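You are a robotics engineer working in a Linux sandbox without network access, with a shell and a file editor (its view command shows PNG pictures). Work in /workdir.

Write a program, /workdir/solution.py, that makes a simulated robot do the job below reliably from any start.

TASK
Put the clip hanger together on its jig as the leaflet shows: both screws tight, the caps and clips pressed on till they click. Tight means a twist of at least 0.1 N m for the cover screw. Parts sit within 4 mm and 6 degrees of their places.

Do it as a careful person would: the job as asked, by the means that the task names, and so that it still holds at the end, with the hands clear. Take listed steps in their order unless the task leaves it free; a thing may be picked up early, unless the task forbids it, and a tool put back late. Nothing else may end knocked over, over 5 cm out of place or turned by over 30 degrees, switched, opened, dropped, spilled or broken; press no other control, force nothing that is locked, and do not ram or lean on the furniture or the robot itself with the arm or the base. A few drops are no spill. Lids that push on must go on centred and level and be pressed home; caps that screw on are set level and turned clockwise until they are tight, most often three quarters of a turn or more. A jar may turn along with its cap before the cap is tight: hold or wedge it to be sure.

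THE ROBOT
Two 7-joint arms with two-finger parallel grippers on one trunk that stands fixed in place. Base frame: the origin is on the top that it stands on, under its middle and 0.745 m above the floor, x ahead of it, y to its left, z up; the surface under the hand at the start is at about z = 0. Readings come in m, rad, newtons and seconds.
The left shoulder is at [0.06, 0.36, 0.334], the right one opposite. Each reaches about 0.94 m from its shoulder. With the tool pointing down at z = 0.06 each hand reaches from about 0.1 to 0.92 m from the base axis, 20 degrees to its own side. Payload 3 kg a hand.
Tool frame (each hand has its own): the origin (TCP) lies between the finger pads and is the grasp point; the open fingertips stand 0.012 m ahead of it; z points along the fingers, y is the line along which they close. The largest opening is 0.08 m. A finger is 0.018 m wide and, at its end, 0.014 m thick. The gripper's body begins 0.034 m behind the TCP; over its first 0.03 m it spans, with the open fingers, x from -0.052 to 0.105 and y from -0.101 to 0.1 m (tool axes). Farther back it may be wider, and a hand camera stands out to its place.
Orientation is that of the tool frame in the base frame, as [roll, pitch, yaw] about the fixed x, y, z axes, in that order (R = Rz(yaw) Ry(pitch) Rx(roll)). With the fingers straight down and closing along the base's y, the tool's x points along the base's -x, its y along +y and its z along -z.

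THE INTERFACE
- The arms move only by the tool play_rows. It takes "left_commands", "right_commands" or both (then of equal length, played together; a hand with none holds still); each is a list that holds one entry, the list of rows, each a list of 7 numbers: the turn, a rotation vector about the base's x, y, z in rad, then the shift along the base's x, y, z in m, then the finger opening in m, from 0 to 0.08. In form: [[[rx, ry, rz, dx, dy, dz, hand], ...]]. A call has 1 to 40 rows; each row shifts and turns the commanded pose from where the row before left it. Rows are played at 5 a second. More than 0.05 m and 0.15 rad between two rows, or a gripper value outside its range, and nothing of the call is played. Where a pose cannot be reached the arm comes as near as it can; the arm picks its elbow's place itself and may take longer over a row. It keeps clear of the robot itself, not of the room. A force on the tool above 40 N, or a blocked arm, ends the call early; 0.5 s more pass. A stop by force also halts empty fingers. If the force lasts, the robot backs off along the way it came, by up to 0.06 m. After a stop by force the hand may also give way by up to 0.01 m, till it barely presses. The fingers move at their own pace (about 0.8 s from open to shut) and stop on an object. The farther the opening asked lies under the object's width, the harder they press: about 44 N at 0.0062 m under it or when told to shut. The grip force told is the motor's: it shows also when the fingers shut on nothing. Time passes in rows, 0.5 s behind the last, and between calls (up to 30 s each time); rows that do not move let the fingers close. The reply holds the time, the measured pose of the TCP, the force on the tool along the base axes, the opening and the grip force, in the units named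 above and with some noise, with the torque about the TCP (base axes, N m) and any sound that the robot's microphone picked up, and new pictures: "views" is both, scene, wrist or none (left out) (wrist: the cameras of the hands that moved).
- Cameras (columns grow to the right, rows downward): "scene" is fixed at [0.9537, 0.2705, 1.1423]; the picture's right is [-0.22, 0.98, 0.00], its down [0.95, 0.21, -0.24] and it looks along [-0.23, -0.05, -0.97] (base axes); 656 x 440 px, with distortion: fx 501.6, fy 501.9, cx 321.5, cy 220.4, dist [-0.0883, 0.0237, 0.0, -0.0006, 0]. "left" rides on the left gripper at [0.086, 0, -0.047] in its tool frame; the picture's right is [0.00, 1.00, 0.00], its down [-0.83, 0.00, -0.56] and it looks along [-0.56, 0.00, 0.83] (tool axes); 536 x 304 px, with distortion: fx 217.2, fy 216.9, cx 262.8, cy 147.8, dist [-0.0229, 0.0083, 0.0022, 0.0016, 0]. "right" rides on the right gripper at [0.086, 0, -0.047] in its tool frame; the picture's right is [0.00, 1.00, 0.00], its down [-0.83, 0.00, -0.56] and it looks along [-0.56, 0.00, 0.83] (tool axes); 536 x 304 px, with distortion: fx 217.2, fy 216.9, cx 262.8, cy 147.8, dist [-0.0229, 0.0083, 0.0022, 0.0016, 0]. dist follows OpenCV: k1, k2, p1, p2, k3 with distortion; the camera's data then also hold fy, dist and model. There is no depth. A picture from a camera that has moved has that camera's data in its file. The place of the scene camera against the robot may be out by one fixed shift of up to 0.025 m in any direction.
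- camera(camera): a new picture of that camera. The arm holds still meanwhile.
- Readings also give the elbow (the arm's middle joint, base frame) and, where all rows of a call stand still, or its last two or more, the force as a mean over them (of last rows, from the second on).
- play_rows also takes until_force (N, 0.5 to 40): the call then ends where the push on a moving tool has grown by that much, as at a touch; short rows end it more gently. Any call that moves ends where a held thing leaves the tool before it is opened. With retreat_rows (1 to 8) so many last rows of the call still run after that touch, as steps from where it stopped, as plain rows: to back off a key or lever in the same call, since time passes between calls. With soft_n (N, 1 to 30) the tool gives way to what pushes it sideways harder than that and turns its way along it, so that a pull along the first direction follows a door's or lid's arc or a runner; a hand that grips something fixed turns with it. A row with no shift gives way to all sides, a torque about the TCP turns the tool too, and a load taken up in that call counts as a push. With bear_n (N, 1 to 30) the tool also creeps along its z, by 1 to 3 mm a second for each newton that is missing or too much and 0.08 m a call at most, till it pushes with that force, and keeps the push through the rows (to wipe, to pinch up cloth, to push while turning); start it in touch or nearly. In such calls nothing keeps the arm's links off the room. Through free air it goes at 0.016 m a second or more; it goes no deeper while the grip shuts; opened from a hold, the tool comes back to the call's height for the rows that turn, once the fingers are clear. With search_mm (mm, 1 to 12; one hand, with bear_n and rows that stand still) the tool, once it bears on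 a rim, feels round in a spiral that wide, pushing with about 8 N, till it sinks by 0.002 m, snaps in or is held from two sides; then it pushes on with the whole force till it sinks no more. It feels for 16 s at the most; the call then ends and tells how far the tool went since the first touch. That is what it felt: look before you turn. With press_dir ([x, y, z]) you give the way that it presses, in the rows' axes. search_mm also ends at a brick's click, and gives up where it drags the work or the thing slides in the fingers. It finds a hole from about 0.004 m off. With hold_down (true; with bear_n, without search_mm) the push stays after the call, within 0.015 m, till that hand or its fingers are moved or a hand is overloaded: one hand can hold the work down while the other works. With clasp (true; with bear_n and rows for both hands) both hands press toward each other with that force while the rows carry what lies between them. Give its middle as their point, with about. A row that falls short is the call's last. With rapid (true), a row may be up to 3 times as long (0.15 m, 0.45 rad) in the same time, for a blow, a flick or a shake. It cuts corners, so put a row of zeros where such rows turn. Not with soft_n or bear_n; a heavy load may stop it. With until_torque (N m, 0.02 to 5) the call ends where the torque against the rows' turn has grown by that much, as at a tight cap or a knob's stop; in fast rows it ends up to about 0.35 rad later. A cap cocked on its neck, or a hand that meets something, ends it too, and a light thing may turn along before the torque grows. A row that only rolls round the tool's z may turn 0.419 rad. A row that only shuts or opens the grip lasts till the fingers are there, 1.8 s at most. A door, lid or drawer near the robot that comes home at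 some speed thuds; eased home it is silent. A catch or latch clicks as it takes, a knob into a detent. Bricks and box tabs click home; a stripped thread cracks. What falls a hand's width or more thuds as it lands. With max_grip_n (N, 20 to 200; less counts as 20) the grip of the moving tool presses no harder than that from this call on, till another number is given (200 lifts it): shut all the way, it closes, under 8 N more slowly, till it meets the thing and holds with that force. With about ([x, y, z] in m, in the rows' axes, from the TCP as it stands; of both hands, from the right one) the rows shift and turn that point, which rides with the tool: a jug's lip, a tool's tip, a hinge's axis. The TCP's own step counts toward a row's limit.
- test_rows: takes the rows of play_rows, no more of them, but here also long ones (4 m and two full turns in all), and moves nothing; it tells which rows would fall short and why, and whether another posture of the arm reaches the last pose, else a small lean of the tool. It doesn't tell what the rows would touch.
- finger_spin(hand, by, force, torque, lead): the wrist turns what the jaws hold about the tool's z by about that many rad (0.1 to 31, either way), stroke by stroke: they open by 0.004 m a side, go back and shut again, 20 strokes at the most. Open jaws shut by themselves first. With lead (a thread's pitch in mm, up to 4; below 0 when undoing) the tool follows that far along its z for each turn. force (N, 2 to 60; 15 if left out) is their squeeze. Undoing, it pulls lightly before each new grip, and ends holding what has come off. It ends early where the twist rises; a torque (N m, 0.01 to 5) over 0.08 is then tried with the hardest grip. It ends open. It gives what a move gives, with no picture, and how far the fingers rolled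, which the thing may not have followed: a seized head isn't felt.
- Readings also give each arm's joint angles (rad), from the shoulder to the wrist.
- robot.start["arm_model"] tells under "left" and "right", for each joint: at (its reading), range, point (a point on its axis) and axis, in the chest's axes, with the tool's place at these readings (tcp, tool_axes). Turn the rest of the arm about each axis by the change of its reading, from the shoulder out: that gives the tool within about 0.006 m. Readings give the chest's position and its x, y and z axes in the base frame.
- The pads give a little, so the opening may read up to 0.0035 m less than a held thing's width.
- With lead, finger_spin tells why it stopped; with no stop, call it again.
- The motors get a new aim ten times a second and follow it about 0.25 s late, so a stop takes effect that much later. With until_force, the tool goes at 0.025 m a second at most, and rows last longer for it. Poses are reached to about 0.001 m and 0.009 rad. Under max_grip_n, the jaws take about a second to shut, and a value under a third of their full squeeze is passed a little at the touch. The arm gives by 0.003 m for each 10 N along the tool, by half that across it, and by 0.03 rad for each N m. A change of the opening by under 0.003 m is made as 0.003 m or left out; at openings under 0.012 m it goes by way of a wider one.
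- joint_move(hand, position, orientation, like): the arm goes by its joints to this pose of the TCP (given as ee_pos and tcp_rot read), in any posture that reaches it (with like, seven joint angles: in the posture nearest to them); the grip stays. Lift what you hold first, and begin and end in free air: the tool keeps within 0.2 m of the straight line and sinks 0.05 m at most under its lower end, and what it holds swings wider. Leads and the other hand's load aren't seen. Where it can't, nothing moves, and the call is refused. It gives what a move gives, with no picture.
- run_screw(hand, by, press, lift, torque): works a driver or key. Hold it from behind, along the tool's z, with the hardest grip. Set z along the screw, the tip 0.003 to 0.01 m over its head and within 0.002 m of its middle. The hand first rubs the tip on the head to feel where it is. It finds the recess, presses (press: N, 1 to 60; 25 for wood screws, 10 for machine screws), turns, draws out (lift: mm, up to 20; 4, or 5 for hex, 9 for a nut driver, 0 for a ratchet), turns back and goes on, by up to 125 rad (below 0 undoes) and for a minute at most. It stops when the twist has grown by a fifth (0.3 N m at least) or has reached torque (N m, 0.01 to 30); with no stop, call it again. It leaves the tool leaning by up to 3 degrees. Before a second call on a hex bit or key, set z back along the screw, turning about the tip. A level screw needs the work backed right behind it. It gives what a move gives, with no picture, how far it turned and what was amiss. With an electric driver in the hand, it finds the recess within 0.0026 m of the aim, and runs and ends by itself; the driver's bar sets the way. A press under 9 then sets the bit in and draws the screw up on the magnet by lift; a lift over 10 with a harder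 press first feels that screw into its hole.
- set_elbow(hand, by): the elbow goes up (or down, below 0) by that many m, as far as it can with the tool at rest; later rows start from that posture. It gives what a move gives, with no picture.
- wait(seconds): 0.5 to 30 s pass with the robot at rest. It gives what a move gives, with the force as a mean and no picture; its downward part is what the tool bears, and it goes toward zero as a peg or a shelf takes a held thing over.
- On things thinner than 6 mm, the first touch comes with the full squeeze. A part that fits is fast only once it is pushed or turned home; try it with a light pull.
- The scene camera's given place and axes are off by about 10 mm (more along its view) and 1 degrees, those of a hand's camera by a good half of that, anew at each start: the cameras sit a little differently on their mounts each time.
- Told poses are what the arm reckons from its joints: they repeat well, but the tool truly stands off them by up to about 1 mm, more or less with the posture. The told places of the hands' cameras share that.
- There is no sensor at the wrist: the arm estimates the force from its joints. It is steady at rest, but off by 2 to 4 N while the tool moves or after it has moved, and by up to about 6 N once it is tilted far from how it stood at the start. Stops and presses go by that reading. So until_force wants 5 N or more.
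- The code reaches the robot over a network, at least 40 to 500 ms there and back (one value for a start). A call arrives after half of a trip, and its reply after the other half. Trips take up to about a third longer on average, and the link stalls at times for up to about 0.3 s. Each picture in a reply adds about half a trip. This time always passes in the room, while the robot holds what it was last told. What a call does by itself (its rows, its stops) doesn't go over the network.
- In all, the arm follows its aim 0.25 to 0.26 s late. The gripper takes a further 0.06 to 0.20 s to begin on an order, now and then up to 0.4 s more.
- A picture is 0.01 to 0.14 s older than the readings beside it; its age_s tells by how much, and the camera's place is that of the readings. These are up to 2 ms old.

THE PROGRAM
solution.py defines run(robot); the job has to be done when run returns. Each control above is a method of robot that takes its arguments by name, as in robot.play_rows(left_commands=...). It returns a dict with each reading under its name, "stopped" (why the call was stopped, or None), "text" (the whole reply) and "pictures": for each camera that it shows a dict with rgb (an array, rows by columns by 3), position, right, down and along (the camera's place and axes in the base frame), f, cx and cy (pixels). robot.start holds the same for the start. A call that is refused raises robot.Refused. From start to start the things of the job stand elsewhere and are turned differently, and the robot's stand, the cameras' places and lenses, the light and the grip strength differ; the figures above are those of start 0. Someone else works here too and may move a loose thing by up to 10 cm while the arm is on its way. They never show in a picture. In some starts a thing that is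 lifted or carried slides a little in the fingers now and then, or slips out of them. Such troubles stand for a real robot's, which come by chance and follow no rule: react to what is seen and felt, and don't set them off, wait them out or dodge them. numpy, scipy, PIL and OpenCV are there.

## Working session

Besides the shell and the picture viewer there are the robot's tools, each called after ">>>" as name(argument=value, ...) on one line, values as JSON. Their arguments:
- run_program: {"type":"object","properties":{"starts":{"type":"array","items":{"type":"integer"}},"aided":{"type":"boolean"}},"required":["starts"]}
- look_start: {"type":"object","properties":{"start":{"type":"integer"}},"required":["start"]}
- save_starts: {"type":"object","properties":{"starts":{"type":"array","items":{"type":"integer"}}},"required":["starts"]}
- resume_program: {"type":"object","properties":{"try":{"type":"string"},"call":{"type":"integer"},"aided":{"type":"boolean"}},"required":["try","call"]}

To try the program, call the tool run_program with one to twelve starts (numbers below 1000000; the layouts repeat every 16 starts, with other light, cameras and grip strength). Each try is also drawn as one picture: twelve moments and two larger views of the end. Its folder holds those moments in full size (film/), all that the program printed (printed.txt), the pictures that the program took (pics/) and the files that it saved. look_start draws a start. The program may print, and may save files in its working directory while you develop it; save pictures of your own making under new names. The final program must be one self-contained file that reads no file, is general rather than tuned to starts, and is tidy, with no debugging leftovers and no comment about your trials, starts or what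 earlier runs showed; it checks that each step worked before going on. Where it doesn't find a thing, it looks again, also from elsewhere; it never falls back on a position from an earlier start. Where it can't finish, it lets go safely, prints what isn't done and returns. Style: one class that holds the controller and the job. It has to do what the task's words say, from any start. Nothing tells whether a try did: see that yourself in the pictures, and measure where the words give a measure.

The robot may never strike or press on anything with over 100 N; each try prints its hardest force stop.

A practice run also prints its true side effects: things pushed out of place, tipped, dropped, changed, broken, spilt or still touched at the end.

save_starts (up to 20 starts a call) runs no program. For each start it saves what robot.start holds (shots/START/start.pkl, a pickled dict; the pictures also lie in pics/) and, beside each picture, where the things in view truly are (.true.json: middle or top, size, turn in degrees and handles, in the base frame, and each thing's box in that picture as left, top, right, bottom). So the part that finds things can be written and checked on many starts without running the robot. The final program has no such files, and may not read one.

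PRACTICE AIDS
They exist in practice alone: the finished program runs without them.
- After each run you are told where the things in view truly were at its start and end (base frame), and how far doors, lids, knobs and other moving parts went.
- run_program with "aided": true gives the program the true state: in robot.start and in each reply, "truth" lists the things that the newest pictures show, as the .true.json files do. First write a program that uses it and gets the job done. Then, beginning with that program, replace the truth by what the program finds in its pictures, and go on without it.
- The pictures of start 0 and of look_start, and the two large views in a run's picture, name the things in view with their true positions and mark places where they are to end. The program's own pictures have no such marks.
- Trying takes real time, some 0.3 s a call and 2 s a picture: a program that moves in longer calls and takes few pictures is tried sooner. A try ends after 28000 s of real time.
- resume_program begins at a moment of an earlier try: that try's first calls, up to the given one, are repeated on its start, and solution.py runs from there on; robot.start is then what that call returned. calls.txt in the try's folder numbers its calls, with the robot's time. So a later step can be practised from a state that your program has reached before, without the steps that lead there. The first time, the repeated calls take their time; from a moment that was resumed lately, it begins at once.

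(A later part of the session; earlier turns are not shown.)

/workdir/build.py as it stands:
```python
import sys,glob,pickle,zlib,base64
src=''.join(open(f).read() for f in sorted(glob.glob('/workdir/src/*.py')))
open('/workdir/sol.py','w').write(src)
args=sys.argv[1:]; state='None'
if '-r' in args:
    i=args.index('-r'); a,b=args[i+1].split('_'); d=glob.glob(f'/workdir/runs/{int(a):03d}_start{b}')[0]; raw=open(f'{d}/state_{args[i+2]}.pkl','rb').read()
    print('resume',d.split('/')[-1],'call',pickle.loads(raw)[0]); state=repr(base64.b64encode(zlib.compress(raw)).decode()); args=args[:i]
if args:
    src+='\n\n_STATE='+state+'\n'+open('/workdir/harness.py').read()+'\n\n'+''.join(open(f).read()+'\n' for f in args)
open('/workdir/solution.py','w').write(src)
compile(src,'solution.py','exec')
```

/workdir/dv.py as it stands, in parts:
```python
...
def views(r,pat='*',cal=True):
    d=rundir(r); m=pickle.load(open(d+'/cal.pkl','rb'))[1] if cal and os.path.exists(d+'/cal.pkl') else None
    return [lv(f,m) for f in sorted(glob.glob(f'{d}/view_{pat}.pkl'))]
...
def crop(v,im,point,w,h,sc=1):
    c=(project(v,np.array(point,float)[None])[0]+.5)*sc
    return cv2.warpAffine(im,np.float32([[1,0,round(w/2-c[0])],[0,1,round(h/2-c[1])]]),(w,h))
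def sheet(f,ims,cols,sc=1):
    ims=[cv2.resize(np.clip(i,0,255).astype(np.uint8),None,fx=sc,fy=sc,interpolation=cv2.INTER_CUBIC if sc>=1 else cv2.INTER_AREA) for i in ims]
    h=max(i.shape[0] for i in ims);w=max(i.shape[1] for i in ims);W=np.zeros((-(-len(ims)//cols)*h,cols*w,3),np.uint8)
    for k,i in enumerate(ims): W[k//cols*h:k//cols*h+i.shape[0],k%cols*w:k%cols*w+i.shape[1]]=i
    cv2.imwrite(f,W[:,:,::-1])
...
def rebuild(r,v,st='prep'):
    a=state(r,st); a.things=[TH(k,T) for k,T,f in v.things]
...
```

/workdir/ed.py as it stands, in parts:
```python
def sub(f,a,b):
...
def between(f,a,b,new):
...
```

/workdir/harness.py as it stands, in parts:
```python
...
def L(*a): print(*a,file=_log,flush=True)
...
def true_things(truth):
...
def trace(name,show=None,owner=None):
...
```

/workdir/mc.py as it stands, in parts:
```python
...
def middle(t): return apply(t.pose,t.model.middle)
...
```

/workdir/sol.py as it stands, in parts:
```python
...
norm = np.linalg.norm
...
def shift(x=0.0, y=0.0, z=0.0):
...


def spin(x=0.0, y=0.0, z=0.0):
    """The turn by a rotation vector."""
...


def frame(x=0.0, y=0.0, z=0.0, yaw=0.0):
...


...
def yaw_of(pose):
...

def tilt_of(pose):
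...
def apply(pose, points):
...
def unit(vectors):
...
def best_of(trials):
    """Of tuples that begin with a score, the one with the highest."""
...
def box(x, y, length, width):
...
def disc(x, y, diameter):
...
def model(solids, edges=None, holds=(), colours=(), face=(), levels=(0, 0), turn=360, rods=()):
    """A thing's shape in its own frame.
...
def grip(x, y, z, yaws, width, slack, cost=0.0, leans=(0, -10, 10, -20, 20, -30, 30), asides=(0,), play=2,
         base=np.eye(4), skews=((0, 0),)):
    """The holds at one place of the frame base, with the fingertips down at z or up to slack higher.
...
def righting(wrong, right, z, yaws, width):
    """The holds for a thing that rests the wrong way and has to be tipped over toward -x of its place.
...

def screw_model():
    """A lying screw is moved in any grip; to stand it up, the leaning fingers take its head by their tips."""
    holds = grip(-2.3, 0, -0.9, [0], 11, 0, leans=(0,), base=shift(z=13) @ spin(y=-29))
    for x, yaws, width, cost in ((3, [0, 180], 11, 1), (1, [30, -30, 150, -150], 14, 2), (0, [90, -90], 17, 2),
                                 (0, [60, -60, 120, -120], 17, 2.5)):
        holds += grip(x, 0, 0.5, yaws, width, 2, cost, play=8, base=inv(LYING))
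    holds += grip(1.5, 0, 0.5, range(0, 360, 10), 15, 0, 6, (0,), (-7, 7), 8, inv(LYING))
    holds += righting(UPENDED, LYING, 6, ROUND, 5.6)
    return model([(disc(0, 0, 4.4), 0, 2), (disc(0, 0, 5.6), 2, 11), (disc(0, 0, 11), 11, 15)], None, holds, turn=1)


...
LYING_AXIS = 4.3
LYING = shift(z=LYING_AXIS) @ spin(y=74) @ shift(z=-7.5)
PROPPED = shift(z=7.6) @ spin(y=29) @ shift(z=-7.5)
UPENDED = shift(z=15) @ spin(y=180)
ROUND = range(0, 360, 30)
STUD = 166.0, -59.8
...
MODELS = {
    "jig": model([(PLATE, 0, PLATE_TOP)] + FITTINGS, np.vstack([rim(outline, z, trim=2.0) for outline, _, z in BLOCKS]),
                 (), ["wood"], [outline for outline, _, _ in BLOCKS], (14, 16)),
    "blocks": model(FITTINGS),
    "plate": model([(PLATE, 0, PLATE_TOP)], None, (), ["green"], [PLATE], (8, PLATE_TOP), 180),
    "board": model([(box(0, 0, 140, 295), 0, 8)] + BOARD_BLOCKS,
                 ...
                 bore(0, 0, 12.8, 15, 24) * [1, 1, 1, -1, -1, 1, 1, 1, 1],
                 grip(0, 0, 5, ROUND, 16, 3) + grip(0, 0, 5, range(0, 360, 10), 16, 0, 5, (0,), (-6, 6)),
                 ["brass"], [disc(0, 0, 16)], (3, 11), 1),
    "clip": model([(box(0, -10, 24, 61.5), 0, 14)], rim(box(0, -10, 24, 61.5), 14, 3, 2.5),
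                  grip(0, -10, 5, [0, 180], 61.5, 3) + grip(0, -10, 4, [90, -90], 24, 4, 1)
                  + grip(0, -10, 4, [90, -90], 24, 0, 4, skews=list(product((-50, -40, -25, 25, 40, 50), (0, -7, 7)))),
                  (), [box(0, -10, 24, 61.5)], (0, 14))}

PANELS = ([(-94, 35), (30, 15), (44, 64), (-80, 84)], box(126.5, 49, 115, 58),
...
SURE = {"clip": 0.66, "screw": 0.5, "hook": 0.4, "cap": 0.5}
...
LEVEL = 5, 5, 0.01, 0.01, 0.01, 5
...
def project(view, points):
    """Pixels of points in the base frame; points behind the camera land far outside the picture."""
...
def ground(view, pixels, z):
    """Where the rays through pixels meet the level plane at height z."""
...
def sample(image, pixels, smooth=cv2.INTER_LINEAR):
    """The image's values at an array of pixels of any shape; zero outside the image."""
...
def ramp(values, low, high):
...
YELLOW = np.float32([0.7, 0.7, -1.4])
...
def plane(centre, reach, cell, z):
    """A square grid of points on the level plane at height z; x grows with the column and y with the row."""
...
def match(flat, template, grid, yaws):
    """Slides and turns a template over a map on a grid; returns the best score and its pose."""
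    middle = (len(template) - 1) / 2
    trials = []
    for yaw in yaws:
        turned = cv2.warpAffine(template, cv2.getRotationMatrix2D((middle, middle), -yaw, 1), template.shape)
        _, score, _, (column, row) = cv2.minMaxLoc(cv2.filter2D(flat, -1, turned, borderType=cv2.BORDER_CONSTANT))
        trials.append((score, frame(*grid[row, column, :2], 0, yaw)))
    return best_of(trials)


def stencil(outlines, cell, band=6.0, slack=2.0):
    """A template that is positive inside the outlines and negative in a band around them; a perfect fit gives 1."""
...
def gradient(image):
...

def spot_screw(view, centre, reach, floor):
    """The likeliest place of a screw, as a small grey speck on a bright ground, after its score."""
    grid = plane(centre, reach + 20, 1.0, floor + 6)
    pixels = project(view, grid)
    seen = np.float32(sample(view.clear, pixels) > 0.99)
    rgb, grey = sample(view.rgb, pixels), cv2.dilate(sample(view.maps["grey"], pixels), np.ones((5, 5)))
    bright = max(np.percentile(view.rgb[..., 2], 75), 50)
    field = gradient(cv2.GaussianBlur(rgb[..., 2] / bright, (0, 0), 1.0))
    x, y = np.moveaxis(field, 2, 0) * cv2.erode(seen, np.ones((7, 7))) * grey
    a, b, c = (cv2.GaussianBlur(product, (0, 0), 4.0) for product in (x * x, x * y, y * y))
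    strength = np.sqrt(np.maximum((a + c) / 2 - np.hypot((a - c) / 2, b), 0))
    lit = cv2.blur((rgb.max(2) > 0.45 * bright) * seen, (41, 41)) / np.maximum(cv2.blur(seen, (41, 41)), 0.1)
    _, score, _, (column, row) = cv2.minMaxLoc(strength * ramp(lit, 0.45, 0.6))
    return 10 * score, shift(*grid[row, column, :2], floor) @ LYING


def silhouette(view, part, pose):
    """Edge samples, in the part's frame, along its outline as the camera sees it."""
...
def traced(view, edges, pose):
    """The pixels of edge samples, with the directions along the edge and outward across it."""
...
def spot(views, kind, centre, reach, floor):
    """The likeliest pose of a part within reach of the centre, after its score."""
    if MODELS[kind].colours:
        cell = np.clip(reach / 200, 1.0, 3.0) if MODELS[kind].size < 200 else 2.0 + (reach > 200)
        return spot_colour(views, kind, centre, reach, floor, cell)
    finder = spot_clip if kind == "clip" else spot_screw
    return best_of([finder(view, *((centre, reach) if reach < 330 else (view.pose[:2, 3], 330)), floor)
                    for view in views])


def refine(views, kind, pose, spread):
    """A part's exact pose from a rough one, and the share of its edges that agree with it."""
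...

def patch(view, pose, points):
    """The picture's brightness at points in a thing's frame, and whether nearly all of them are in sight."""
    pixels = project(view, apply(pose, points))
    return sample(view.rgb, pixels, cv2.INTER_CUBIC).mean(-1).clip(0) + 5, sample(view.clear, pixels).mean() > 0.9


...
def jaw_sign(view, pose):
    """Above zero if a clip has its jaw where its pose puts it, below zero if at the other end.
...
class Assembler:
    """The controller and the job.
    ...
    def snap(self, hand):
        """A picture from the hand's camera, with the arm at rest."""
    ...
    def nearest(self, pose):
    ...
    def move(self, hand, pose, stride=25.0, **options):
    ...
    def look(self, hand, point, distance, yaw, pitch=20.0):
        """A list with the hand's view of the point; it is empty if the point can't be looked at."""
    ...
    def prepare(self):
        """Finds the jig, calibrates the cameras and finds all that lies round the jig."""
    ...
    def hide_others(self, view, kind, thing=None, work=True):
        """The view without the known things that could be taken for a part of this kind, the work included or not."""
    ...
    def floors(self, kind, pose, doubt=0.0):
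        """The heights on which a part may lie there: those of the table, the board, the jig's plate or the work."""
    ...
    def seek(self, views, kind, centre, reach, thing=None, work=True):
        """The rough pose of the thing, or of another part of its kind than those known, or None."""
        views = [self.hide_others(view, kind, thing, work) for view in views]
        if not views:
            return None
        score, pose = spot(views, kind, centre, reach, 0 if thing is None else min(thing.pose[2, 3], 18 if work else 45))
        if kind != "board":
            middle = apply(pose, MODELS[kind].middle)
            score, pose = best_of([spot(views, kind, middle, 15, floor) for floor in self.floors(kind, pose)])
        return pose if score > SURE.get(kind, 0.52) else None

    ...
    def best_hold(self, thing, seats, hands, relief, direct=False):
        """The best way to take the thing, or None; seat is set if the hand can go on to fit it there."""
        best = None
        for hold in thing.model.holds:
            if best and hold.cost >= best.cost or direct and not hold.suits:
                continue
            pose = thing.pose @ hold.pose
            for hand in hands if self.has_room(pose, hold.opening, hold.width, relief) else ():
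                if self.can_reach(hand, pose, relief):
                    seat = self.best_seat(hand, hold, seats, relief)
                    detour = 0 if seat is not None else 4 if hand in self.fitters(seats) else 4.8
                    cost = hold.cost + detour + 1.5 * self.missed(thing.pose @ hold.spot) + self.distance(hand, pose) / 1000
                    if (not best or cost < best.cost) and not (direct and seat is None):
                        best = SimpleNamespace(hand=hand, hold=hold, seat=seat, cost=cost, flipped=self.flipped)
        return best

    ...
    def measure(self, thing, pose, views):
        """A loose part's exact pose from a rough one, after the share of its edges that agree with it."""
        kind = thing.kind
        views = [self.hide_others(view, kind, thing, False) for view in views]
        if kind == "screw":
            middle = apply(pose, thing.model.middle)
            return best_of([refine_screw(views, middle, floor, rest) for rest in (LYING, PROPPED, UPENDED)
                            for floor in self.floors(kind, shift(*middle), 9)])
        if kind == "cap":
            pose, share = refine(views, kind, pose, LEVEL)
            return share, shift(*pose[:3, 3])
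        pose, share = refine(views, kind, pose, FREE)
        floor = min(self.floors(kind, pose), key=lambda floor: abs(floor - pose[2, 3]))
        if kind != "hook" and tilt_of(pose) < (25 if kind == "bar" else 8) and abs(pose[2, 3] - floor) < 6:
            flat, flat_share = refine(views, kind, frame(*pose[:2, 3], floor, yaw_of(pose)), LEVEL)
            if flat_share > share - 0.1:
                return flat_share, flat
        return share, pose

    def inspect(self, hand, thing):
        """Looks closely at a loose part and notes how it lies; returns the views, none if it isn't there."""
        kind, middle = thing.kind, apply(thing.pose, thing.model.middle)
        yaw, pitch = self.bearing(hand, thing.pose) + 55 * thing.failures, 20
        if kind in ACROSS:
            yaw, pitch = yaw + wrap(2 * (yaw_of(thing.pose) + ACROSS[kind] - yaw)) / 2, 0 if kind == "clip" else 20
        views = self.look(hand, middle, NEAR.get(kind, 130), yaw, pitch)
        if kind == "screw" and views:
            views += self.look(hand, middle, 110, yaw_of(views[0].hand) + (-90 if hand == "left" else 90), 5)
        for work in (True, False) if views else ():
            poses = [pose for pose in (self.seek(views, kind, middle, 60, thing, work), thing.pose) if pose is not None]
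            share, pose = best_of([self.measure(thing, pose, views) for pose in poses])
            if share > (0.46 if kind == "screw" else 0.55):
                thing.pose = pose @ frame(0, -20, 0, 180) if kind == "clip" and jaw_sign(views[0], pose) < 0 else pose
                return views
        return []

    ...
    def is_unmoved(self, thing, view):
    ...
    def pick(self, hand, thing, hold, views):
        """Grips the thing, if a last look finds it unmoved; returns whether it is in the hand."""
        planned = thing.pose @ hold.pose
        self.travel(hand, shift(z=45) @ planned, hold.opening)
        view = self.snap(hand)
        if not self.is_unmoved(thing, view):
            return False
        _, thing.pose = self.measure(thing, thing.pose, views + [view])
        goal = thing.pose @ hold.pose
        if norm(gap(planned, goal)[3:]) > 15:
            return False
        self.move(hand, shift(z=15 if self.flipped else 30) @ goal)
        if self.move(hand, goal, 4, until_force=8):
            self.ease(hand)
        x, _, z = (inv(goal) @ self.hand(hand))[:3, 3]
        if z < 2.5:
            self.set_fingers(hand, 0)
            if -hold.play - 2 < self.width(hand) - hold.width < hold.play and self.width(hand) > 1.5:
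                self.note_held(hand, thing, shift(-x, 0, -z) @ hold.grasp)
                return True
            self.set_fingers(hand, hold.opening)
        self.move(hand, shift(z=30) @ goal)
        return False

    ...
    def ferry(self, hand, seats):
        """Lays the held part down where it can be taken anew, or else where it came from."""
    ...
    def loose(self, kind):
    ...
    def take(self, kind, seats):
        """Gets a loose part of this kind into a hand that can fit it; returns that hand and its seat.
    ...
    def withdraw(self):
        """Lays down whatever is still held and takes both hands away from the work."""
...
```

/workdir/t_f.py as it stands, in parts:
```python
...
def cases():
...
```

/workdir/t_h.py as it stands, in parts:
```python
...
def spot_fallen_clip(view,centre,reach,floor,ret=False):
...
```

```bash
cd /workdir && cat > t_i.py <<'EOF'
exec(open('t_h.py').read().split("if sys.argv[0]=='t_h")[0])
BORE=np.array([(x,y,0) for d in(1.5,3.5) for x,y in disc(0,0,d)]); LIP=np.array([(x,y,0) for x,y in disc(0,0,10.5)])
CAP_SIDE=shift(z=8)@spin(y=90)@shift(z=-7.5)
def spot_fallen_cap(views,middle,floor):
    offsets=plane((0,0),3,0.75,0).reshape(-1,1,3); trials=[]
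    for rest in [spin(z=yaw)@CAP_SIDE for yaw in range(0,360,6)]+[shift(z=15.5)@spin(y=180)]:
        pose=shift(*middle[:2],floor)@rest; scores=0; outline=0
        facing=[max(unit(pose[:3,3]-v.pose[:3,3])@pose[:3,2]-0.1,0) for v in views]
        for v,w in zip(views,facing):
            hole,lip=(sample(v.rgb[...,0],project(v,apply(pose,p)+offsets))+10 for p in(BORE,LIP))
            scores=scores+w*(1-hole.mean(1)/np.percentile(lip,20,axis=1))
        scores=scores/(sum(facing)+0.05)
        trials.append((scores.max(),shift(*offsets[scores.argmax(),0])@pose))
    return best_of(trials)
if sys.argv[0]=='t_i.py':
  ims=[]
  for r,kind,a,th,vs,tr in cases():
    if kind!='cap': continue
    fl=12*(tr[2][2]>15); vv=[a.hide_others(v,kind,th) for v in vs[2:]]
    s0,p0=spot(vv,kind,tr[2],30,fl); s,p=spot_fallen_cap(vv,p0[:3,3],fl)
    print(r,'%.2f'%s0,(p0[:3,3]-tr[2])[:2].round(1),'%.2f'%s,(apply(p,th.model.middle)-tr[2]).round(1),round(np.degrees(np.arctan2(p[1,2],p[0,2]))),tr[3]['yaw'])
    for v in vv:
        k=norm(tr[2]-v.pose[:3,3])/38; im=cv2.resize(v.raw,None,fx=k,fy=k,interpolation=cv2.INTER_CUBIC)
        for q in project(v,apply(p,np.vstack([[(x,y,z) for x,y in disc(0,0,d)] for d,z in((6,0),(16,0),(12.8,15.5))]))): cv2.circle(im,tuple(np.int32(((q+.5)*k-.5)*8)),6,(255,0,255),-1,cv2.LINE_AA,3)
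        ims.append(crop(v,im,tr[2],160,160,k))
  sheet('v/a.png',ims,9,1)
EOF
time python3 t_i.py
```

```text
74_304 0.77 [ 2.4 -0.6] 0.39 [ 2.3 -0.9  0. ] -114 163.0
74_304 0.82 [1.4 0.4] 0.40 [ 4.1 -1.2  0. ] -156 178.0
74_305 0.78 [-0.6 -0.6] 0.55 [-1.4  1.1  0. ] 90 -177.0
74_305 0.77 [0.4 0.4] 0.39 [3.1 1.9 0. ] 174 5.0
74_307 0.80 [-1.6  0.4] 0.46 [-0.7 -0.5  0. ] -30 -118.0
74_307 0.79 [-1.6  1.4] 0.32 [ 1.6 -0.2  0. ] -18 -97.0
74_308 0.77 [-0.6  1.4] 0.41 [-2.  -0.4  0. ] -66 -152.0
74_308 0.82 [-2.6  0.4] 0.32 [-1.1 -2.4  0. ] 84 91.0
74_310 0.69 [-0.6  0.4] 0.30 [-0.6  0.1  0. ] -84 -3.0
74_310 0.73 [0.4 1.4] 0.57 [-0.5  1.2  0. ] -126 148.0
74_311 0.83 [-0.6  0.4] 0.30 [1.  3.1 0. ] -66 -10.0
74_311 0.80 [-0.6  0.4] 0.33 [0.1 0.1 0. ] -84 1.0
real	0m5.107s
user	0m4.976s
sys	0m0.180s
```

View /workdir/v/a.png

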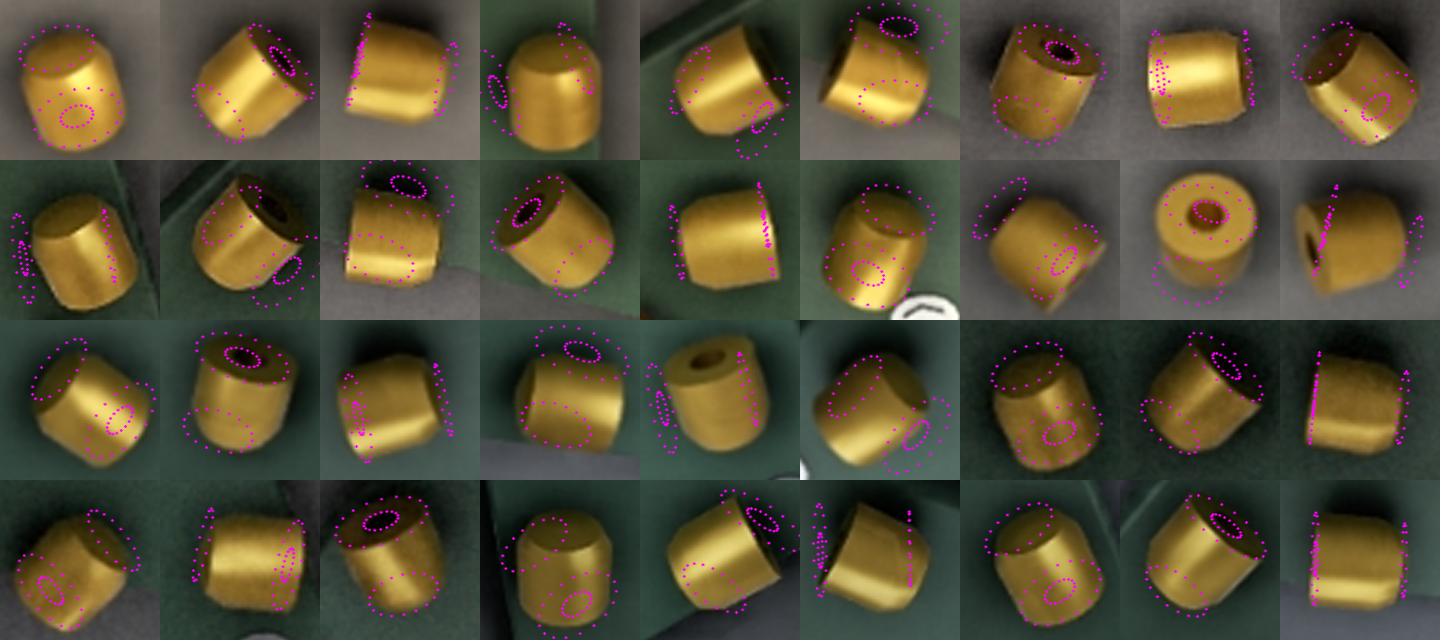

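```bash
cd /workdir && cat > t_i.py <<'EOF'
exec(open('t_h.py').read().split("if sys.argv[0]=='t_h")[0])
BORE=np.array([(x,y,0) for d in(1.5,3.5) for x,y in disc(0,0,d)]); LIP=np.array([(x,y,0) for x,y in disc(0,0,10.5)])
CAP_SIDE=shift(z=8)@spin(y=90)@shift(z=-7.5)
HULL=SimpleNamespace(prisms=[np.array([(x,y,z) for d,z in((16,0),(16,11.5),(12,15.7)) for x,y in disc(0,0,d)])])
def spot_fallen_cap(views,middle,floor,ret=False):
    offsets=plane((0,0),3,0.75,0).reshape(-1,1,3); trials=[]
    fields=[]
    for v in views:
        f=-gradient(cv2.GaussianBlur(v.rgb@YELLOW,(0,0),1.0)); fields.append(np.float32(f/np.hypot(norm(f,axis=2),4)[...,None]))
    for rest in [spin(z=yaw)@shift(z=z)@spin(y=t)@shift(z=-7.5) for yaw in range(0,360,10) for t,z in((90,8),(128,9.5))]+[shift(z=15.5)@spin(y=180),np.eye(4)]:
        pose=shift(*middle[:2],floor)@rest; dark=0; outline=0
        facing=[max(unit(pose[:3,3]-v.pose[:3,3])@pose[:3,2]-0.1,0) for v in views]
        for v,w,f in zip(views,facing,fields):
            hole,lip=(sample(v.rgb[...,0],project(v,apply(pose,p)+offsets))+10 for p in(BORE,LIP))
            dark=dark+w*(1-hole.mean(1)/np.percentile(lip,20,axis=1)).clip(0)/(sum(facing)+0.05)
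            edges=silhouette(v,HULL,pose)
            outline=outline+(sample(f,project(v,apply(pose,edges[:,:3])+offsets))*traced(v,edges,pose)[2]).sum(2).mean(1)/len(views)
        scores=outline+0.3*dark; i=scores.argmax()
        trials.append((scores[i],shift(*offsets[i,0])@pose,outline[i],dark[i]))
    return trials if ret else best_of(trials)
if sys.argv[0]=='t_i.py':
  ims=[]
  for r,kind,a,th,vs,tr in cases():
    if kind!='cap': continue
    fl=12*(tr[2][2]>15); vv=[a.hide_others(v,kind,th) for v in vs[2:]]
    s0,p0=spot(vv,kind,tr[2],30,fl); T=spot_fallen_cap(vv,p0[:3,3],fl,True); s,p,o,d=best_of(T)
    other=best_of([t for t in T if t[1][:3,2]@p[:3,2]<0.6])
    print(r,'%.2f (%.2f %.2f) 2nd %.2f up %.2f'%(s,o,d,other[0],T[-1][0]),(apply(p,th.model.middle)-tr[2]).round(1),round(np.degrees(np.arctan2(p[1,2],p[0,2]))),round(tilt_of(p)),tr[3]['yaw'],tr[3]['tilt'])
    for v in vv:
        k=norm(tr[2]-v.pose[:3,3])/38; im=cv2.resize(v.raw,None,fx=k,fy=k,interpolation=cv2.INTER_CUBIC)
        for q in project(v,apply(p,np.vstack([[(x,y,z) for x,y in disc(0,0,d)] for d,z in((6,0),(16,0),(12.,15.7))]))): cv2.circle(im,tuple(np.int32(((q+.5)*k-.5)*8)),6,(255,0,255),-1,cv2.LINE_AA,3)
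        ims.append(crop(v,im,tr[2],160,160,k))
  sheet('v/a.png',ims,9,1)
EOF
time python3 t_i.py
```

```text
74_304 1.03 (0.94 0.31) 2nd 0.85 up 0.73 [ 1.5 -0.1 -0. ] -110 90 163.0 88
74_304 0.93 (0.89 0.11) 2nd 0.79 up 0.67 [1.4 0.9 0. ] -90 90 178.0 90
74_305 1.07 (0.95 0.42) 2nd 0.90 up 0.76 [-0.6  0.4  0. ] 90 90 -177.0 88
74_305 1.01 (0.91 0.33) 2nd 0.85 up 0.74 [0.4 0.9 0. ] -80 90 5.0 90
74_307 1.05 (0.93 0.40) 2nd 0.88 up 0.72 [-0.7  0.2  0. ] -30 90 -118.0 90
74_307 1.03 (0.93 0.35) 2nd 0.86 up 0.76 [-1.4  0.6  1.3] -10 128 -97.0 117
74_308 1.04 (0.91 0.41) 2nd 0.91 up 0.80 [-1.3  0.4  0. ] -60 90 -152.0 90
74_308 1.02 (0.94 0.27) 2nd 0.92 up 0.79 [-0.9  0.4  0. ] 0 90 91.0 88
74_310 0.90 (0.87 0.11) 2nd 0.80 up 0.70 [-0.6  0.9  0. ] -90 90 -3.0 88
74_310 1.07 (0.92 0.50) 2nd 0.88 up 0.77 [0.2 1.1 0. ] -120 90 148.0 89
74_311 0.93 (0.91 0.08) 2nd 0.80 up 0.71 [-0.7  0.1 -0. ] -100 90 -10.0 88
74_311 1.03 (0.94 0.28) 2nd 0.87 up 0.74 [-0.6  0.9  0. ] -90 90 1.0 90
real	0m11.139s
user	0m11.148s
sys	0m0.160s
```

View /workdir/v/a.png

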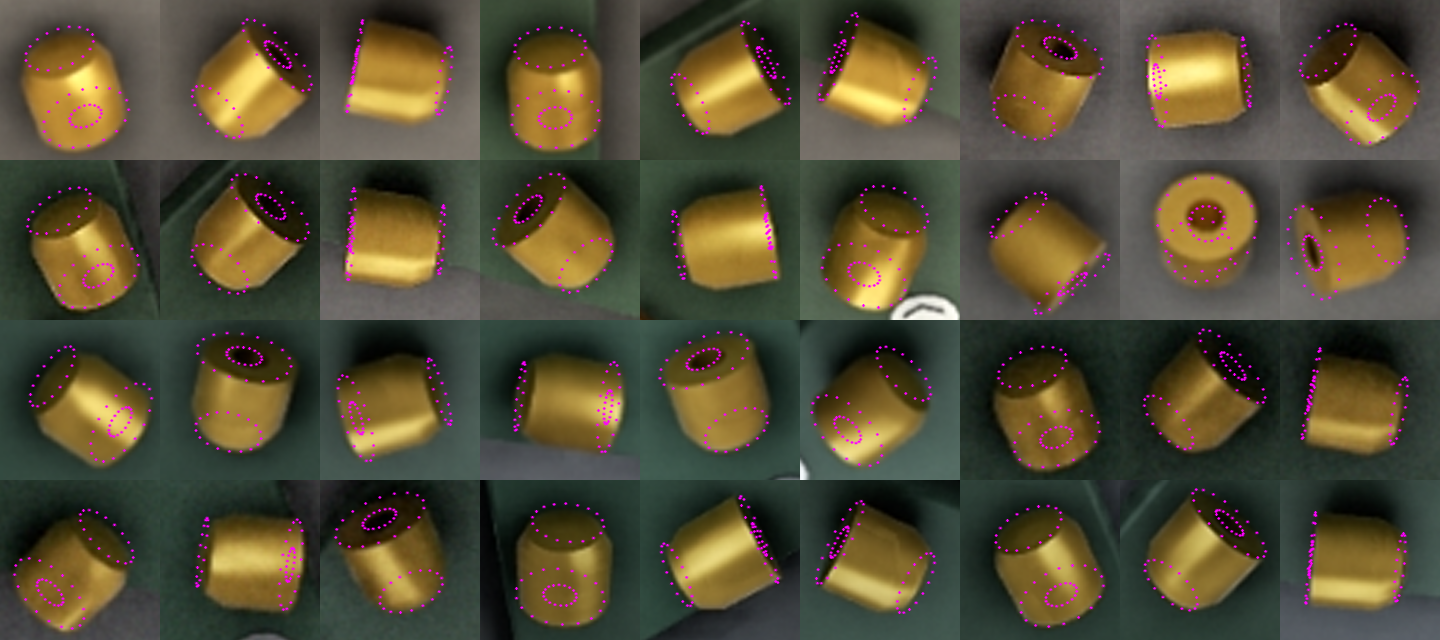

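```bash
cd /workdir && cat > t_j.py <<'EOF'
exec(open('t_i.py').read().split("if sys.argv[0]=='t_i")[0])
if sys.argv[1]=='cap':
  for r,kind,a,th,vs,tr in cases():
    if kind!='cap': continue
    fl=12*(tr[2][2]>15); vv=[a.hide_others(v,kind,th) for v in vs]; out=[]
    for ids in([0],[2],[3],[4],[0,2],[0,4],[0,2,4]):
        w=[vv[i] for i in ids]; s0,p0=spot(w,kind,tr[2],30,fl); T=spot_fallen_cap(w,p0[:3,3],fl,True); s,p,o,d=best_of(T)
        out.append('%.2f up%.2f %4d/%3d'%(s,T[-1][0],np.degrees(np.arctan2(p[1,2],p[0,2])),tilt_of(p)))
    print(r,' | '.join(out))
else:
  for st in (303,304,305,307,308,309,310,311,312,314,329):
    r=f'71_{st}'
    for v in views(r,'*inspect*',cal=False):
        c=ground(v,[v.matrix[:2,2]],10)[0]; tt=true_things(v.truth)
        if not tt: continue
        tr=min(tt,key=lambda x:norm(x[2]-c))
        if tr[0] not in('cap','clip') or norm(tr[2]-c)>25: continue
        a=rebuild(r,v); th=min(a.loose(tr[0]),key=lambda t:norm(t.pose[:2,3]-c[:2]),default=None)
        if th is None: continue
        fl=round(tr[2][2]-7.5); w=[a.hide_others(v,tr[0],th)]
        if tr[0]=='cap':
            s0,p0=spot(w,'cap',tr[2],30,fl); T=spot_fallen_cap(w,p0[:3,3],fl,True); s,p,o,d=best_of(T[:-1])
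            print(r,'cap up %.2f fallen %.2f t%d share %.2f'%(T[-1][0],s,tilt_of(p),a.measure(th,p0,[v])[0]))
        else: print(r,'   clip fallen %.2f share %.2f'%(spot_fallen_clip(w[0],tr[2],60,fl)[0],a.measure(th,th.pose,[v])[0]))
EOF
(python3 t_j.py cap > o1 &) ; python3 t_j.py up > o2; sleep 20; cat o1; grep cap o2 | paste - -; grep clip o2 | paste - -
```

```text
74_304 0.97 up0.93 -109/ 90 | 0.98 up0.97 -109/ 90 | 1.03 up0.81 -109/ 90 | 0.95 up0.77 -120/ 90 | 0.97 up0.92 -109/ 90 | 0.95 up0.80 -109/ 90 | 0.96 up0.80 -109/ 90
74_304 0.97 up0.91  -90/ 90 | 0.97 up0.96  -90/ 90 | 0.94 up0.76  -90/ 90 | 0.91 up0.73  -90/ 90 | 0.96 up0.90  -90/ 90 | 0.92 up0.75  -90/ 90 | 0.93 up0.76  -90/ 90
74_305 0.97 up0.92   90/ 90 | 1.10 up0.88   90/ 90 | 0.97 up0.81   90/ 90 | 0.96 up0.80   90/ 90 | 1.10 up0.89   90/ 90 | 0.96 up0.81   90/ 90 | 1.07 up0.81   90/ 90
74_305 0.95 up0.92  -80/ 90 | 0.96 up0.93  -90/ 90 | 1.00 up0.74  -80/ 90 | 0.96 up0.74  -90/ 90 | 0.94 up0.87  -90/ 90 | 0.95 up0.82  -90/ 90 | 0.94 up0.81  -90/ 90
74_307 0.96 up0.84  -30/ 90 | 1.07 up0.77  -30/ 90 | 0.96 up0.75  -30/ 90 | 0.96 up0.93  -30/ 90 | 1.04 up0.73  -30/ 90 | 0.94 up0.71  -30/ 90 | 1.04 up0.72  -30/ 90
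74_307 1.14 up0.89    0/128 | 0.93 up0.83  130/127 | 1.09 up0.96  -10/128 | 1.04 up0.72  -10/128 | 1.08 up0.83    0/128 | 1.09 up0.76    0/128 | 1.06 up0.74    0/128
74_308 0.95 up0.94  -59/ 90 | 0.96 up0.87  100/128 | 1.06 up0.90  -59/ 90 | 0.96 up0.80  -59/ 90 | 0.94 up0.84  -59/ 90 | 0.94 up0.82  -59/ 90 | 0.94 up0.80  -59/ 90
74_308 0.94 up0.94    0/ 90 | 0.96 up0.79  140/128 | 1.06 up0.93    0/ 90 | 0.95 up0.83 -160/128 | 0.94 up0.82    0/ 90 | 0.93 up0.82    0/ 90 | 0.94 up0.78    0/ 90
74_310 0.95 up0.92  -90/ 90 | 0.95 up0.93  -90/ 90 | 0.88 up0.73  -90/ 90 | 0.95 up0.81  -90/ 90 | 0.94 up0.88  -90/ 90 | 0.94 up0.83  -90/ 90 | 0.93 up0.80  -90/ 90
74_310 0.96 up0.92 -120/ 90 | 0.96 up0.86 -120/ 90 | 0.96 up0.84 -120/ 90 | 1.10 up0.86 -120/ 90 | 0.96 up0.87 -120/ 90 | 1.08 up0.84 -120/ 90 | 1.07 up0.82 -120/ 90
74_311 0.95 up0.86  -90/ 90 | 0.96 up0.94  -90/ 90 | 0.90 up0.78  -90/ 90 | 0.91 up0.73 -100/ 90 | 0.95 up0.85  -90/ 90 | 0.93 up0.75 -100/ 90 | 0.93 up0.76 -100/ 90
74_311 0.97 up0.91  -90/ 90 | 0.96 up0.92  -90/ 90 | 1.03 up0.76  -90/ 90 | 0.95 up0.76  -90/ 90 | 0.96 up0.87  -90/ 90 | 0.96 up0.79  -90/ 90 | 0.96 up0.80  -90/ 90
71_304 cap up 0.97 fallen 0.94 t180 share 0.94	71_304 cap up 0.97 fallen 0.95 t180 share 0.92
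71_305 cap up 0.96 fallen 0.95 t180 share 0.85	71_305 cap up 0.97 fallen 0.94 t180 share 0.87
71_307 cap up 0.98 fallen 0.97 t180 share 0.96	71_307 cap up 0.98 fallen 0.97 t90 share 0.84
71_307 cap up 0.97 fallen 0.95 t180 share 0.91	71_308 cap up 0.98 fallen 0.97 t180 share 0.93
71_308 cap up 0.97 fallen 0.95 t180 share 0.81	71_309 cap up 0.96 fallen 0.94 t180 share 0.97
71_309 cap up 0.97 fallen 0.95 t180 share 0.95	71_309 cap up 0.98 fallen 0.96 t180 share 0.89
71_309 cap up 0.98 fallen 0.97 t180 share 0.96	71_310 cap up 0.96 fallen 0.94 t180 share 0.94
71_310 cap up 0.95 fallen 0.93 t180 share 0.78	71_310 cap up 0.93 fallen 0.90 t180 share 0.97
71_311 cap up 0.97 fallen 0.94 t180 share 0.89	71_311 cap up 0.96 fallen 0.93 t180 share 0.78
71_312 cap up 0.97 fallen 0.96 t180 share 0.91	71_312 cap up 0.97 fallen 0.96 t180 share 0.94
71_312 cap up 0.96 fallen 0.94 t180 share 0.90	71_312 cap up 0.96 fallen 0.95 t180 share 0.95
71_314 cap up 0.95 fallen 0.93 t180 share 0.95	71_314 cap up 0.97 fallen 0.95 t180 share 0.86
71_329 cap up 0.96 fallen 0.94 t180 share 0.92	71_329 cap up 0.98 fallen 0.96 t180 share 0.85
71_329 cap up 0.97 fallen 0.96 t180 share 0.88	
71_304    clip fallen 0.13 share 0.99	71_304    clip fallen 0.13 share 0.94
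71_304    clip fallen 0.12 share 0.99	71_305    clip fallen 0.16 share 0.99
71_305    clip fallen 0.15 share 0.97	71_307    clip fallen 0.14 share 0.99
71_307    clip fallen 0.15 share 0.99	71_308    clip fallen 0.15 share 0.97
71_308    clip fallen 0.11 share 0.92	71_308    clip fallen 0.12 share 0.98
71_309    clip fallen 0.16 share 0.96	71_309    clip fallen 0.15 share 0.96
71_309    clip fallen 0.14 share 0.96	71_310    clip fallen 0.17 share 0.97
71_310    clip fallen 0.17 share 0.91	71_311    clip fallen 0.14 share 0.93
71_311    clip fallen 0.17 share 0.93	71_312    clip fallen 0.29 share 0.98
71_312    clip fallen 0.15 share 0.97	71_314    clip fallen 0.14 share 0.99
71_314    clip fallen 0.14 share 0.94	71_329    clip fallen 0.17 share 0.94
71_329    clip fallen 0.19 share 0.95	71_329    clip fallen 0.13 share 0.93
```

```bash
cd /workdir && cat ed.py && cat > e1.py <<'EOF'
from ed import *
sub('b_models','''def screw_model():''','''def tipped(angle, height):
    """The pose of a screw, a cap or a clip that is tipped toward +x and has its middle at this height."""
    return shift(z=height) @ spin(y=angle) @ shift(z=-7.5)


def screw_model():''')
sub('b_models','''LYING = shift(z=LYING_AXIS) @ spin(y=74) @ shift(z=-7.5)
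PROPPED = shift(z=7.6) @ spin(y=29) @ shift(z=-7.5)
UPENDED = shift(z=15) @ spin(y=180)
''','''LYING = tipped(74, LYING_AXIS)
PROPPED = tipped(29, 7.6)
UPENDED = tipped(180, 7.5)
CLIP_SIDES = [tipped(90, 12) @ spin(z=yaw) @ shift(y=10) for yaw in (0, 180)]
CLIP_PROFILE = box(-10, 12.65, 61.5, 2.7), box(-26, 1.85, 29.6, 2.7), box(-9.8, 6, 2.7, 11), box(7.7, 6.6, 2.7, 10)
''')
sub('b_models','''                 grip(0, 0, 5, ROUND, 16, 3) + grip(0, 0, 5, range(0, 360, 10), 16, 0, 5, (0,), (-6, 6)),
''','''                 grip(0, 0, 5, ROUND, 16, 3) + grip(0, 0, 5, range(0, 360, 10), 16, 0, 5, (0,), (-6, 6))
                 + righting(tipped(90, 8), np.eye(4), 4, [0], 16) + righting(UPENDED, np.eye(4), 5, ROUND, 16),
''')
sub('b_models','''skews=list(product((-50, -40, -25, 25, 40, 50), (0, -7, 7)))),
''','''skews=list(product((-50, -40, -25, 25, 40, 50), (0, -7, 7))))
                  + [each for side in CLIP_SIDES for each in righting(side, shift(y=10), 8, [0], 61.5)],
''')
sub('d_vision','''def spot_screw(view''','''def spot_fallen_clip(view, centre, reach, floor):
    """The likeliest pose of a clip that lies on its side, by the bright lines of its profile, after its score."""
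    cell = 1.25
    grid = plane(centre, reach + 35, cell, floor + 24)
    pixels = project(view, grid)
    lines = cv2.morphologyEx(np.log(sample(view.rgb, pixels).min(2) + 10), cv2.MORPH_TOPHAT, np.ones((5, 5)))
    grey = cv2.dilate(sample(view.maps["grey"], pixels), np.ones((3, 3))) * (sample(view.clear, pixels) > 0.99)
    trials = []
    for rest in CLIP_SIDES:
        outlines = [apply(rest, [(0, y, z) for y, z in outline])[:, :2] for outline in CLIP_PROFILE]
        score, pose = match(np.float32(2 * ramp(lines, 0.05, 0.35) * grey), stencil(outlines, cell, 3, 1), grid,
                            range(0, 360, 4))
        trials.append((score, pose @ shift(z=floor) @ rest))
    return best_of(trials)


def spot_screw(view''')
sub('d_vision','''    finder = spot_clip if kind == "clip" else spot_screw
    return best_of([finder(view, *((centre, reach) if reach < 330 else (view.pose[:2, 3], 330)), floor)
                    for view in views])
''','''    trials = []
    for finder in (spot_clip, spot_fallen_clip) if kind == "clip" else (spot_screw,):
        trials += [finder(view, *((centre, reach) if reach < 330 else (view.pose[:2, 3], 330)), floor) for view in views]
        if best_of(trials)[0] > SURE[kind]:
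            break
    return best_of(trials)
''')
sub('d_vision','''def patch(view''','''def cap_likeness(view, field, pose, offsets):
    """How well a cap's outline and its dark bore show in the view, for each of these shifts of its pose."""
    def seen(image, points):
        return sample(image, project(view, apply(pose, points) + offsets))

    edges = silhouette(view, MODELS["cap"], pose)
    outline = (seen(field, edges[:, :3]) * traced(view, edges, pose)[2]).sum(2).mean(1)
    hole, lip = (seen(view.rgb[..., 0], [(x, y, 0) for x, y in disc(0, 0, diameter)]) + 10 for diameter in (2.5, 10.5))
    facing = ramp(unit(pose[:3, 3] - view.pose[:3, 3]) @ pose[:3, 2], 0.1, 0.4)
    return outline + facing * ramp(1 - hole.mean(1) / np.percentile(lip, 20, axis=1), 0, 1.5)


def refine_cap(views, middle, floor):
    """The pose of a cap that stands, lies on its side or on its bevel or is upended, after how well it matches."""
    offsets = plane(middle, 3, 0.75, floor).reshape(-1, 1, 3)
    fields = [-gradient(cv2.GaussianBlur(view.rgb @ YELLOW, (0, 0), 1.0)) for view in views]
    fields = [np.float32(field / np.hypot(norm(field, axis=2), 4)[..., None]) for field in fields]
    trials = []
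    for yaw, angle in [(0, 0), (0, 180), *product(range(0, 360, 10), (90, 120))]:
        pose = frame(*middle[:2], floor, yaw) @ tipped(angle, 8)
        scores = np.mean([cap_likeness(view, field, pose, offsets - (*middle[:2], floor))
                          for view, field in zip(views, fields)], axis=0)
        trials.append((scores.max(), frame(*offsets[scores.argmax(), 0], yaw) @ tipped(angle // 90 * 90, 8)))
    return best_of(trials)


def patch(view''')
EOF
python3 e1.py && python3 build.py && cat > t_i.py <<'EOF'
exec(open('t_f.py').read().split("if sys.argv")[0])
for r,kind,a,th,vs,tr in cases():
    if kind!='cap': continue
    fl=12*(tr[2][2]>15); vv=[a.hide_others(v,kind,th) for v in vs]; out=[]
    for ids in([2,3,4],[0,2,4],[0,2],[0,4],[0,2,3,4]):
        w=[vv[i] for i in ids]; s0,p0=spot(w,kind,tr[2],30,fl); s,p=refine_cap(w,p0[:3,3],fl)
        out.append('%.2f %4d/%3d %.1f'%(s,np.degrees(np.arctan2(p[1,2],p[0,2])),tilt_of(p),norm(apply(p,th.model.middle)-tr[2])))
    print(r,' | '.join(out))
EOF
time python3 t_i.py
```

```text
def sub(f,a,b):
    f='/workdir/'+(f if '.' in f else 'src/'+f+'.py'); s=open(f).read(); assert s.count(a)==1,(f,a,s.count(a)); open(f,'w').write(s.replace(a,b))
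def between(f,a,b,new):
    f='/workdir/'+(f if '.' in f else 'src/'+f+'.py'); s=open(f).read(); i=s.index(a); j=s.index(b,i) if b else len(s); open(f,'w').write(s[:i]+new+s[j:])
74_304 0.98 -109/ 90 1.5 | 0.93 -109/ 90 1.5 | 0.95 -109/ 90 2.3 | 0.92 -109/ 90 1.3 | 0.96 -109/ 90 2.4
74_304 0.90  -90/ 90 1.1 | 0.91  -90/ 90 1.3 | 0.93  -90/ 90 2.3 | 0.90  -90/ 90 1.3 | 0.90  -90/ 90 1.1
74_305 1.03   90/ 90 0.7 | 1.03   90/ 90 0.7 | 1.13   90/ 90 1.5 | 0.93   90/ 90 0.8 | 1.01   90/ 90 0.7
74_305 0.98  -80/ 90 0.9 | 0.91  -90/ 90 1.2 | 0.92  -90/ 90 1.9 | 0.92  -90/ 90 1.2 | 0.97  -80/ 90 1.2
74_307 1.01  -30/ 90 0.7 | 1.01  -30/ 90 0.6 | 1.06  -30/ 90 0.5 | 0.92  -30/ 90 1.7 | 0.98  -30/ 90 0.6
74_307 1.09  -10/ 90 1.5 | 1.14  -10/ 90 1.5 | 1.15    0/ 90 1.6 | 1.29  -10/ 90 1.4 | 1.16  -10/ 90 1.5
74_308 1.01  -50/ 90 1.3 | 0.92  -59/ 90 1.7 | 0.92  -59/ 90 1.3 | 0.91  -59/ 90 1.0 | 0.98  -59/ 90 1.5
74_308 0.98    0/ 90 1.0 | 0.91  -10/ 90 1.4 | 0.91  -10/ 90 1.2 | 0.91    0/ 90 1.2 | 0.96    0/ 90 0.7
74_310 0.87  -90/ 90 1.1 | 0.90  -90/ 90 1.3 | 0.91  -90/ 90 2.0 | 0.91  -90/ 90 1.1 | 0.88  -90/ 90 1.1
74_310 1.04 -120/ 90 1.2 | 1.04 -120/ 90 1.2 | 0.93 -120/ 90 2.2 | 1.11 -120/ 90 1.2 | 0.99 -120/ 90 0.8
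74_311 0.90 -100/ 90 0.7 | 0.90 -100/ 90 0.7 | 0.92  -90/ 90 1.3 | 0.89 -100/ 90 0.5 | 0.89 -100/ 90 0.7
74_311 0.98  -90/ 90 1.1 | 0.93  -90/ 90 1.3 | 0.94  -90/ 90 1.3 | 0.92  -90/ 90 1.1 | 0.97  -90/ 90 1.1
real	0m59.541s
user	0m59.185s
sys	0m0.179s
```

```bash
cd /workdir && cat > e1.py <<'EOF'
from ed import *
sub('b_models','righting(tipped(90, 8), np.eye(4), 4, [0], 16)','righting(tipped(90, 8), np.eye(4), 5, [0], 16)')
between('d_vision','def refine_cap(','def patch(','''def refine_cap(views, middle, floor):
    """The pose of a cap that stands, lies on its side or on its bevel or is upended, after how well it matches."""
    _, place = spot(views, "cap", middle, 15, floor)
    offsets = plane((0, 0), 3.75, 0.75, 0).reshape(-1, 1, 3)
    fields = [-gradient(cv2.GaussianBlur(view.rgb @ YELLOW, (0, 0), 1.0)) for view in views]
    fields = [np.float32(field / np.hypot(norm(field, axis=2), 4)[..., None]) for field in fields]
    trials = []
    for yaw, angle in [(0, 0), (0, 180), *product(range(0, 360, 10), (90, 120))]:
        pose = place @ spin(z=yaw)
        scores = np.mean([cap_likeness(view, field, pose @ tipped(angle, 8), offsets)
                          for view, field in zip(views, fields)], axis=0)
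        trials.append((scores.max(), shift(*offsets[scores.argmax(), 0]) @ pose @ tipped(angle // 90 * 90, 8)))
    return best_of(trials)


''')
sub('g_survey','''        score, pose = spot(views, kind, centre, reach, 0 if thing is None else min(thing.pose[2, 3], 18 if work else 45))
''','''        floor = 0 if thing is None else np.clip(apply(thing.pose, thing.model.skin)[:, 2].min(), 0, 18 if work else 45)
        score, pose = spot(views, kind, centre, reach, floor)
''')
sub('h_pick','''            if best and hold.cost >= best.cost or direct and not hold.suits:
''','''            if best and hold.cost >= best.cost or direct and not hold.suits or tilt_of(thing.pose @ hold.spot) > 60:
''')
sub('h_pick','''        kind = thing.kind
        views = [self.hide_others(view, kind, thing, False) for view in views]
        if kind == "screw":
            middle = apply(pose, thing.model.middle)
''','''        kind, middle = thing.kind, apply(pose, thing.model.middle)
        views = [self.hide_others(view, kind, thing, False) for view in views]
        if kind == "screw":
''')
sub('h_pick','''        if kind == "cap":
            pose, share = refine(views, kind, pose, LEVEL)
            return share, shift(*pose[:3, 3])
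''','''        if kind == "cap":
            pose, share = refine(views, kind, shift(*middle - thing.model.middle), LEVEL)
            return share, shift(*pose[:3, 3])
        if is_toppled(kind, pose):
            return best_of([spot_fallen_clip(views[0], middle, 15, floor) for floor in self.floors(kind, pose)])
''')
sub('h_pick','''    def inspect(self, hand, thing):''','''    def walk_round(self, hand, thing, pose, view):
        """Looks at a cap that may have toppled from two more sides and notes how it lies; returns whether it is one."""
        views = [view] + [each for turn in (-110, 110)
                          for each in self.look(hand, pose[:3, 3], 120, yaw_of(view.hand) + turn, 0)]
        views = [self.hide_others(each, "cap", thing, False) for each in views]
        score, pose = best_of([refine_cap(views, pose[:3, 3], floor) for floor in self.floors("cap", pose)])
        if score > 0.8:
            thing.pose = pose
        return score > 0.8

    def inspect(self, hand, thing):''')
sub('h_pick','''            poses = [pose for pose in (self.seek(views, kind, middle, 60, thing, work), thing.pose) if pose is not None]
            share, pose = best_of([self.measure(thing, pose, views) for pose in poses])
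            if share > (0.46 if kind == "screw" else 0.55):
                thing.pose = pose @ frame(0, -20, 0, 180) if kind == "clip" and jaw_sign(views[0], pose) < 0 else pose
                return views
''','''            found = self.seek(views, kind, middle, 60, thing, work)
            share, pose = best_of([self.measure(thing, pose, views) for pose in (found, thing.pose) if pose is not None])
            if kind == "cap" and share < 0.7 and found is not None and self.walk_round(hand, thing, found, views[0]):
                return views
            if share > {"screw": 0.46, "clip": 0.62}.get(kind, 0.55):
                backward = kind == "clip" and not is_toppled(kind, pose) and jaw_sign(views[0], pose) < 0
                thing.pose = pose @ frame(0, -20, 0, 180) if backward else pose
                return views
''')
sub('h_pick','''        view = self.snap(hand)
        if not self.is_unmoved(thing, view):
            return False
        _, thing.pose = self.measure(thing, thing.pose, views + [view])
''','''        if not is_toppled(thing.kind, thing.pose):
            view = self.snap(hand)
            if not self.is_unmoved(thing, view):
                return False
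            _, thing.pose = self.measure(thing, thing.pose, views + [view])
''')
sub('b_models','''def screw_model():''','''def is_toppled(kind, pose):
    return kind in ("cap", "clip") and tilt_of(pose) > 60


def screw_model():''')
EOF
python3 e1.py && cat > x_t.py <<'EOF'
trace('ferry'); trace('walk_round'); trace('survey')
def truth_of(a,kind,m):
    return min((x for x in true_things(a.reply['truth']) if x[0]==kind),key=lambda x:norm(x[2]-m),default=None)
def topple(a,thing,seats,twice=False):
    kind=thing.kind; model=MODELS[kind]; every=model.holds
    for k in range(1+twice):
        try:
            hand=a.nearest(thing.pose); views=a.inspect(hand,thing)
            if k: model.holds=righting(spin(z=180)@tipped(90,8),np.eye(4),5,[0],16)
            else: model.holds=righting(np.eye(4),np.eye(4),5,ROUND,16) if kind=='cap' else righting(shift(y=10),shift(y=10),4,[0,180],61.5)
            plan=views and a.plan(thing,seats,[hand])
            ok=plan and a.pick(hand,thing,plan.hold,views); model.holds=every
            if not ok: L('TOPPLE no pick',kind); return
            a.ferry(hand,seats)
        except InterruptedError: L('TOPPLE slip'); model.holds=every; return
def run(robot):
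    a=Assembler(robot); a.prepare(); a.done=['prep']
    seats=[a.jig.pose@shift(0,-60,30)@spin(z=y) for y in (0,90,180,270)]
    for kind in('cap','clip'):
        for i,thing in enumerate(a.loose(kind)):
            topple(a,thing,seats,kind=='cap' and i==1)
            if kind=='clip' and i==1: thing.pose=shift(0,130)@thing.pose
            others=[t for t in a.loose(kind) if t is not thing]
            for t in others: t.fitted=True
            c0=_calls[0]; L('TEST',kind,i)
            for _ in range(3):
              try:
                hand,seat=a.take(kind,seats); a.move(hand,shift(z=30)@a.aim[hand]); a.snap(hand)
                tr=truth_of(a,kind,a.hand(hand)[:3,3]); print(kind,i,'taken, tilt',tr and tr[3]['tilt'],'calls',_calls[0]-c0)
                a.ferry(hand,seats); break
              except InterruptedError: print('slip')
              except RuntimeError as e: print(kind,i,e); break
            for t in others: t.fitted=False
    a.withdraw()
EOF
python3 build.py x_t.py
```

```text
(no output)
```

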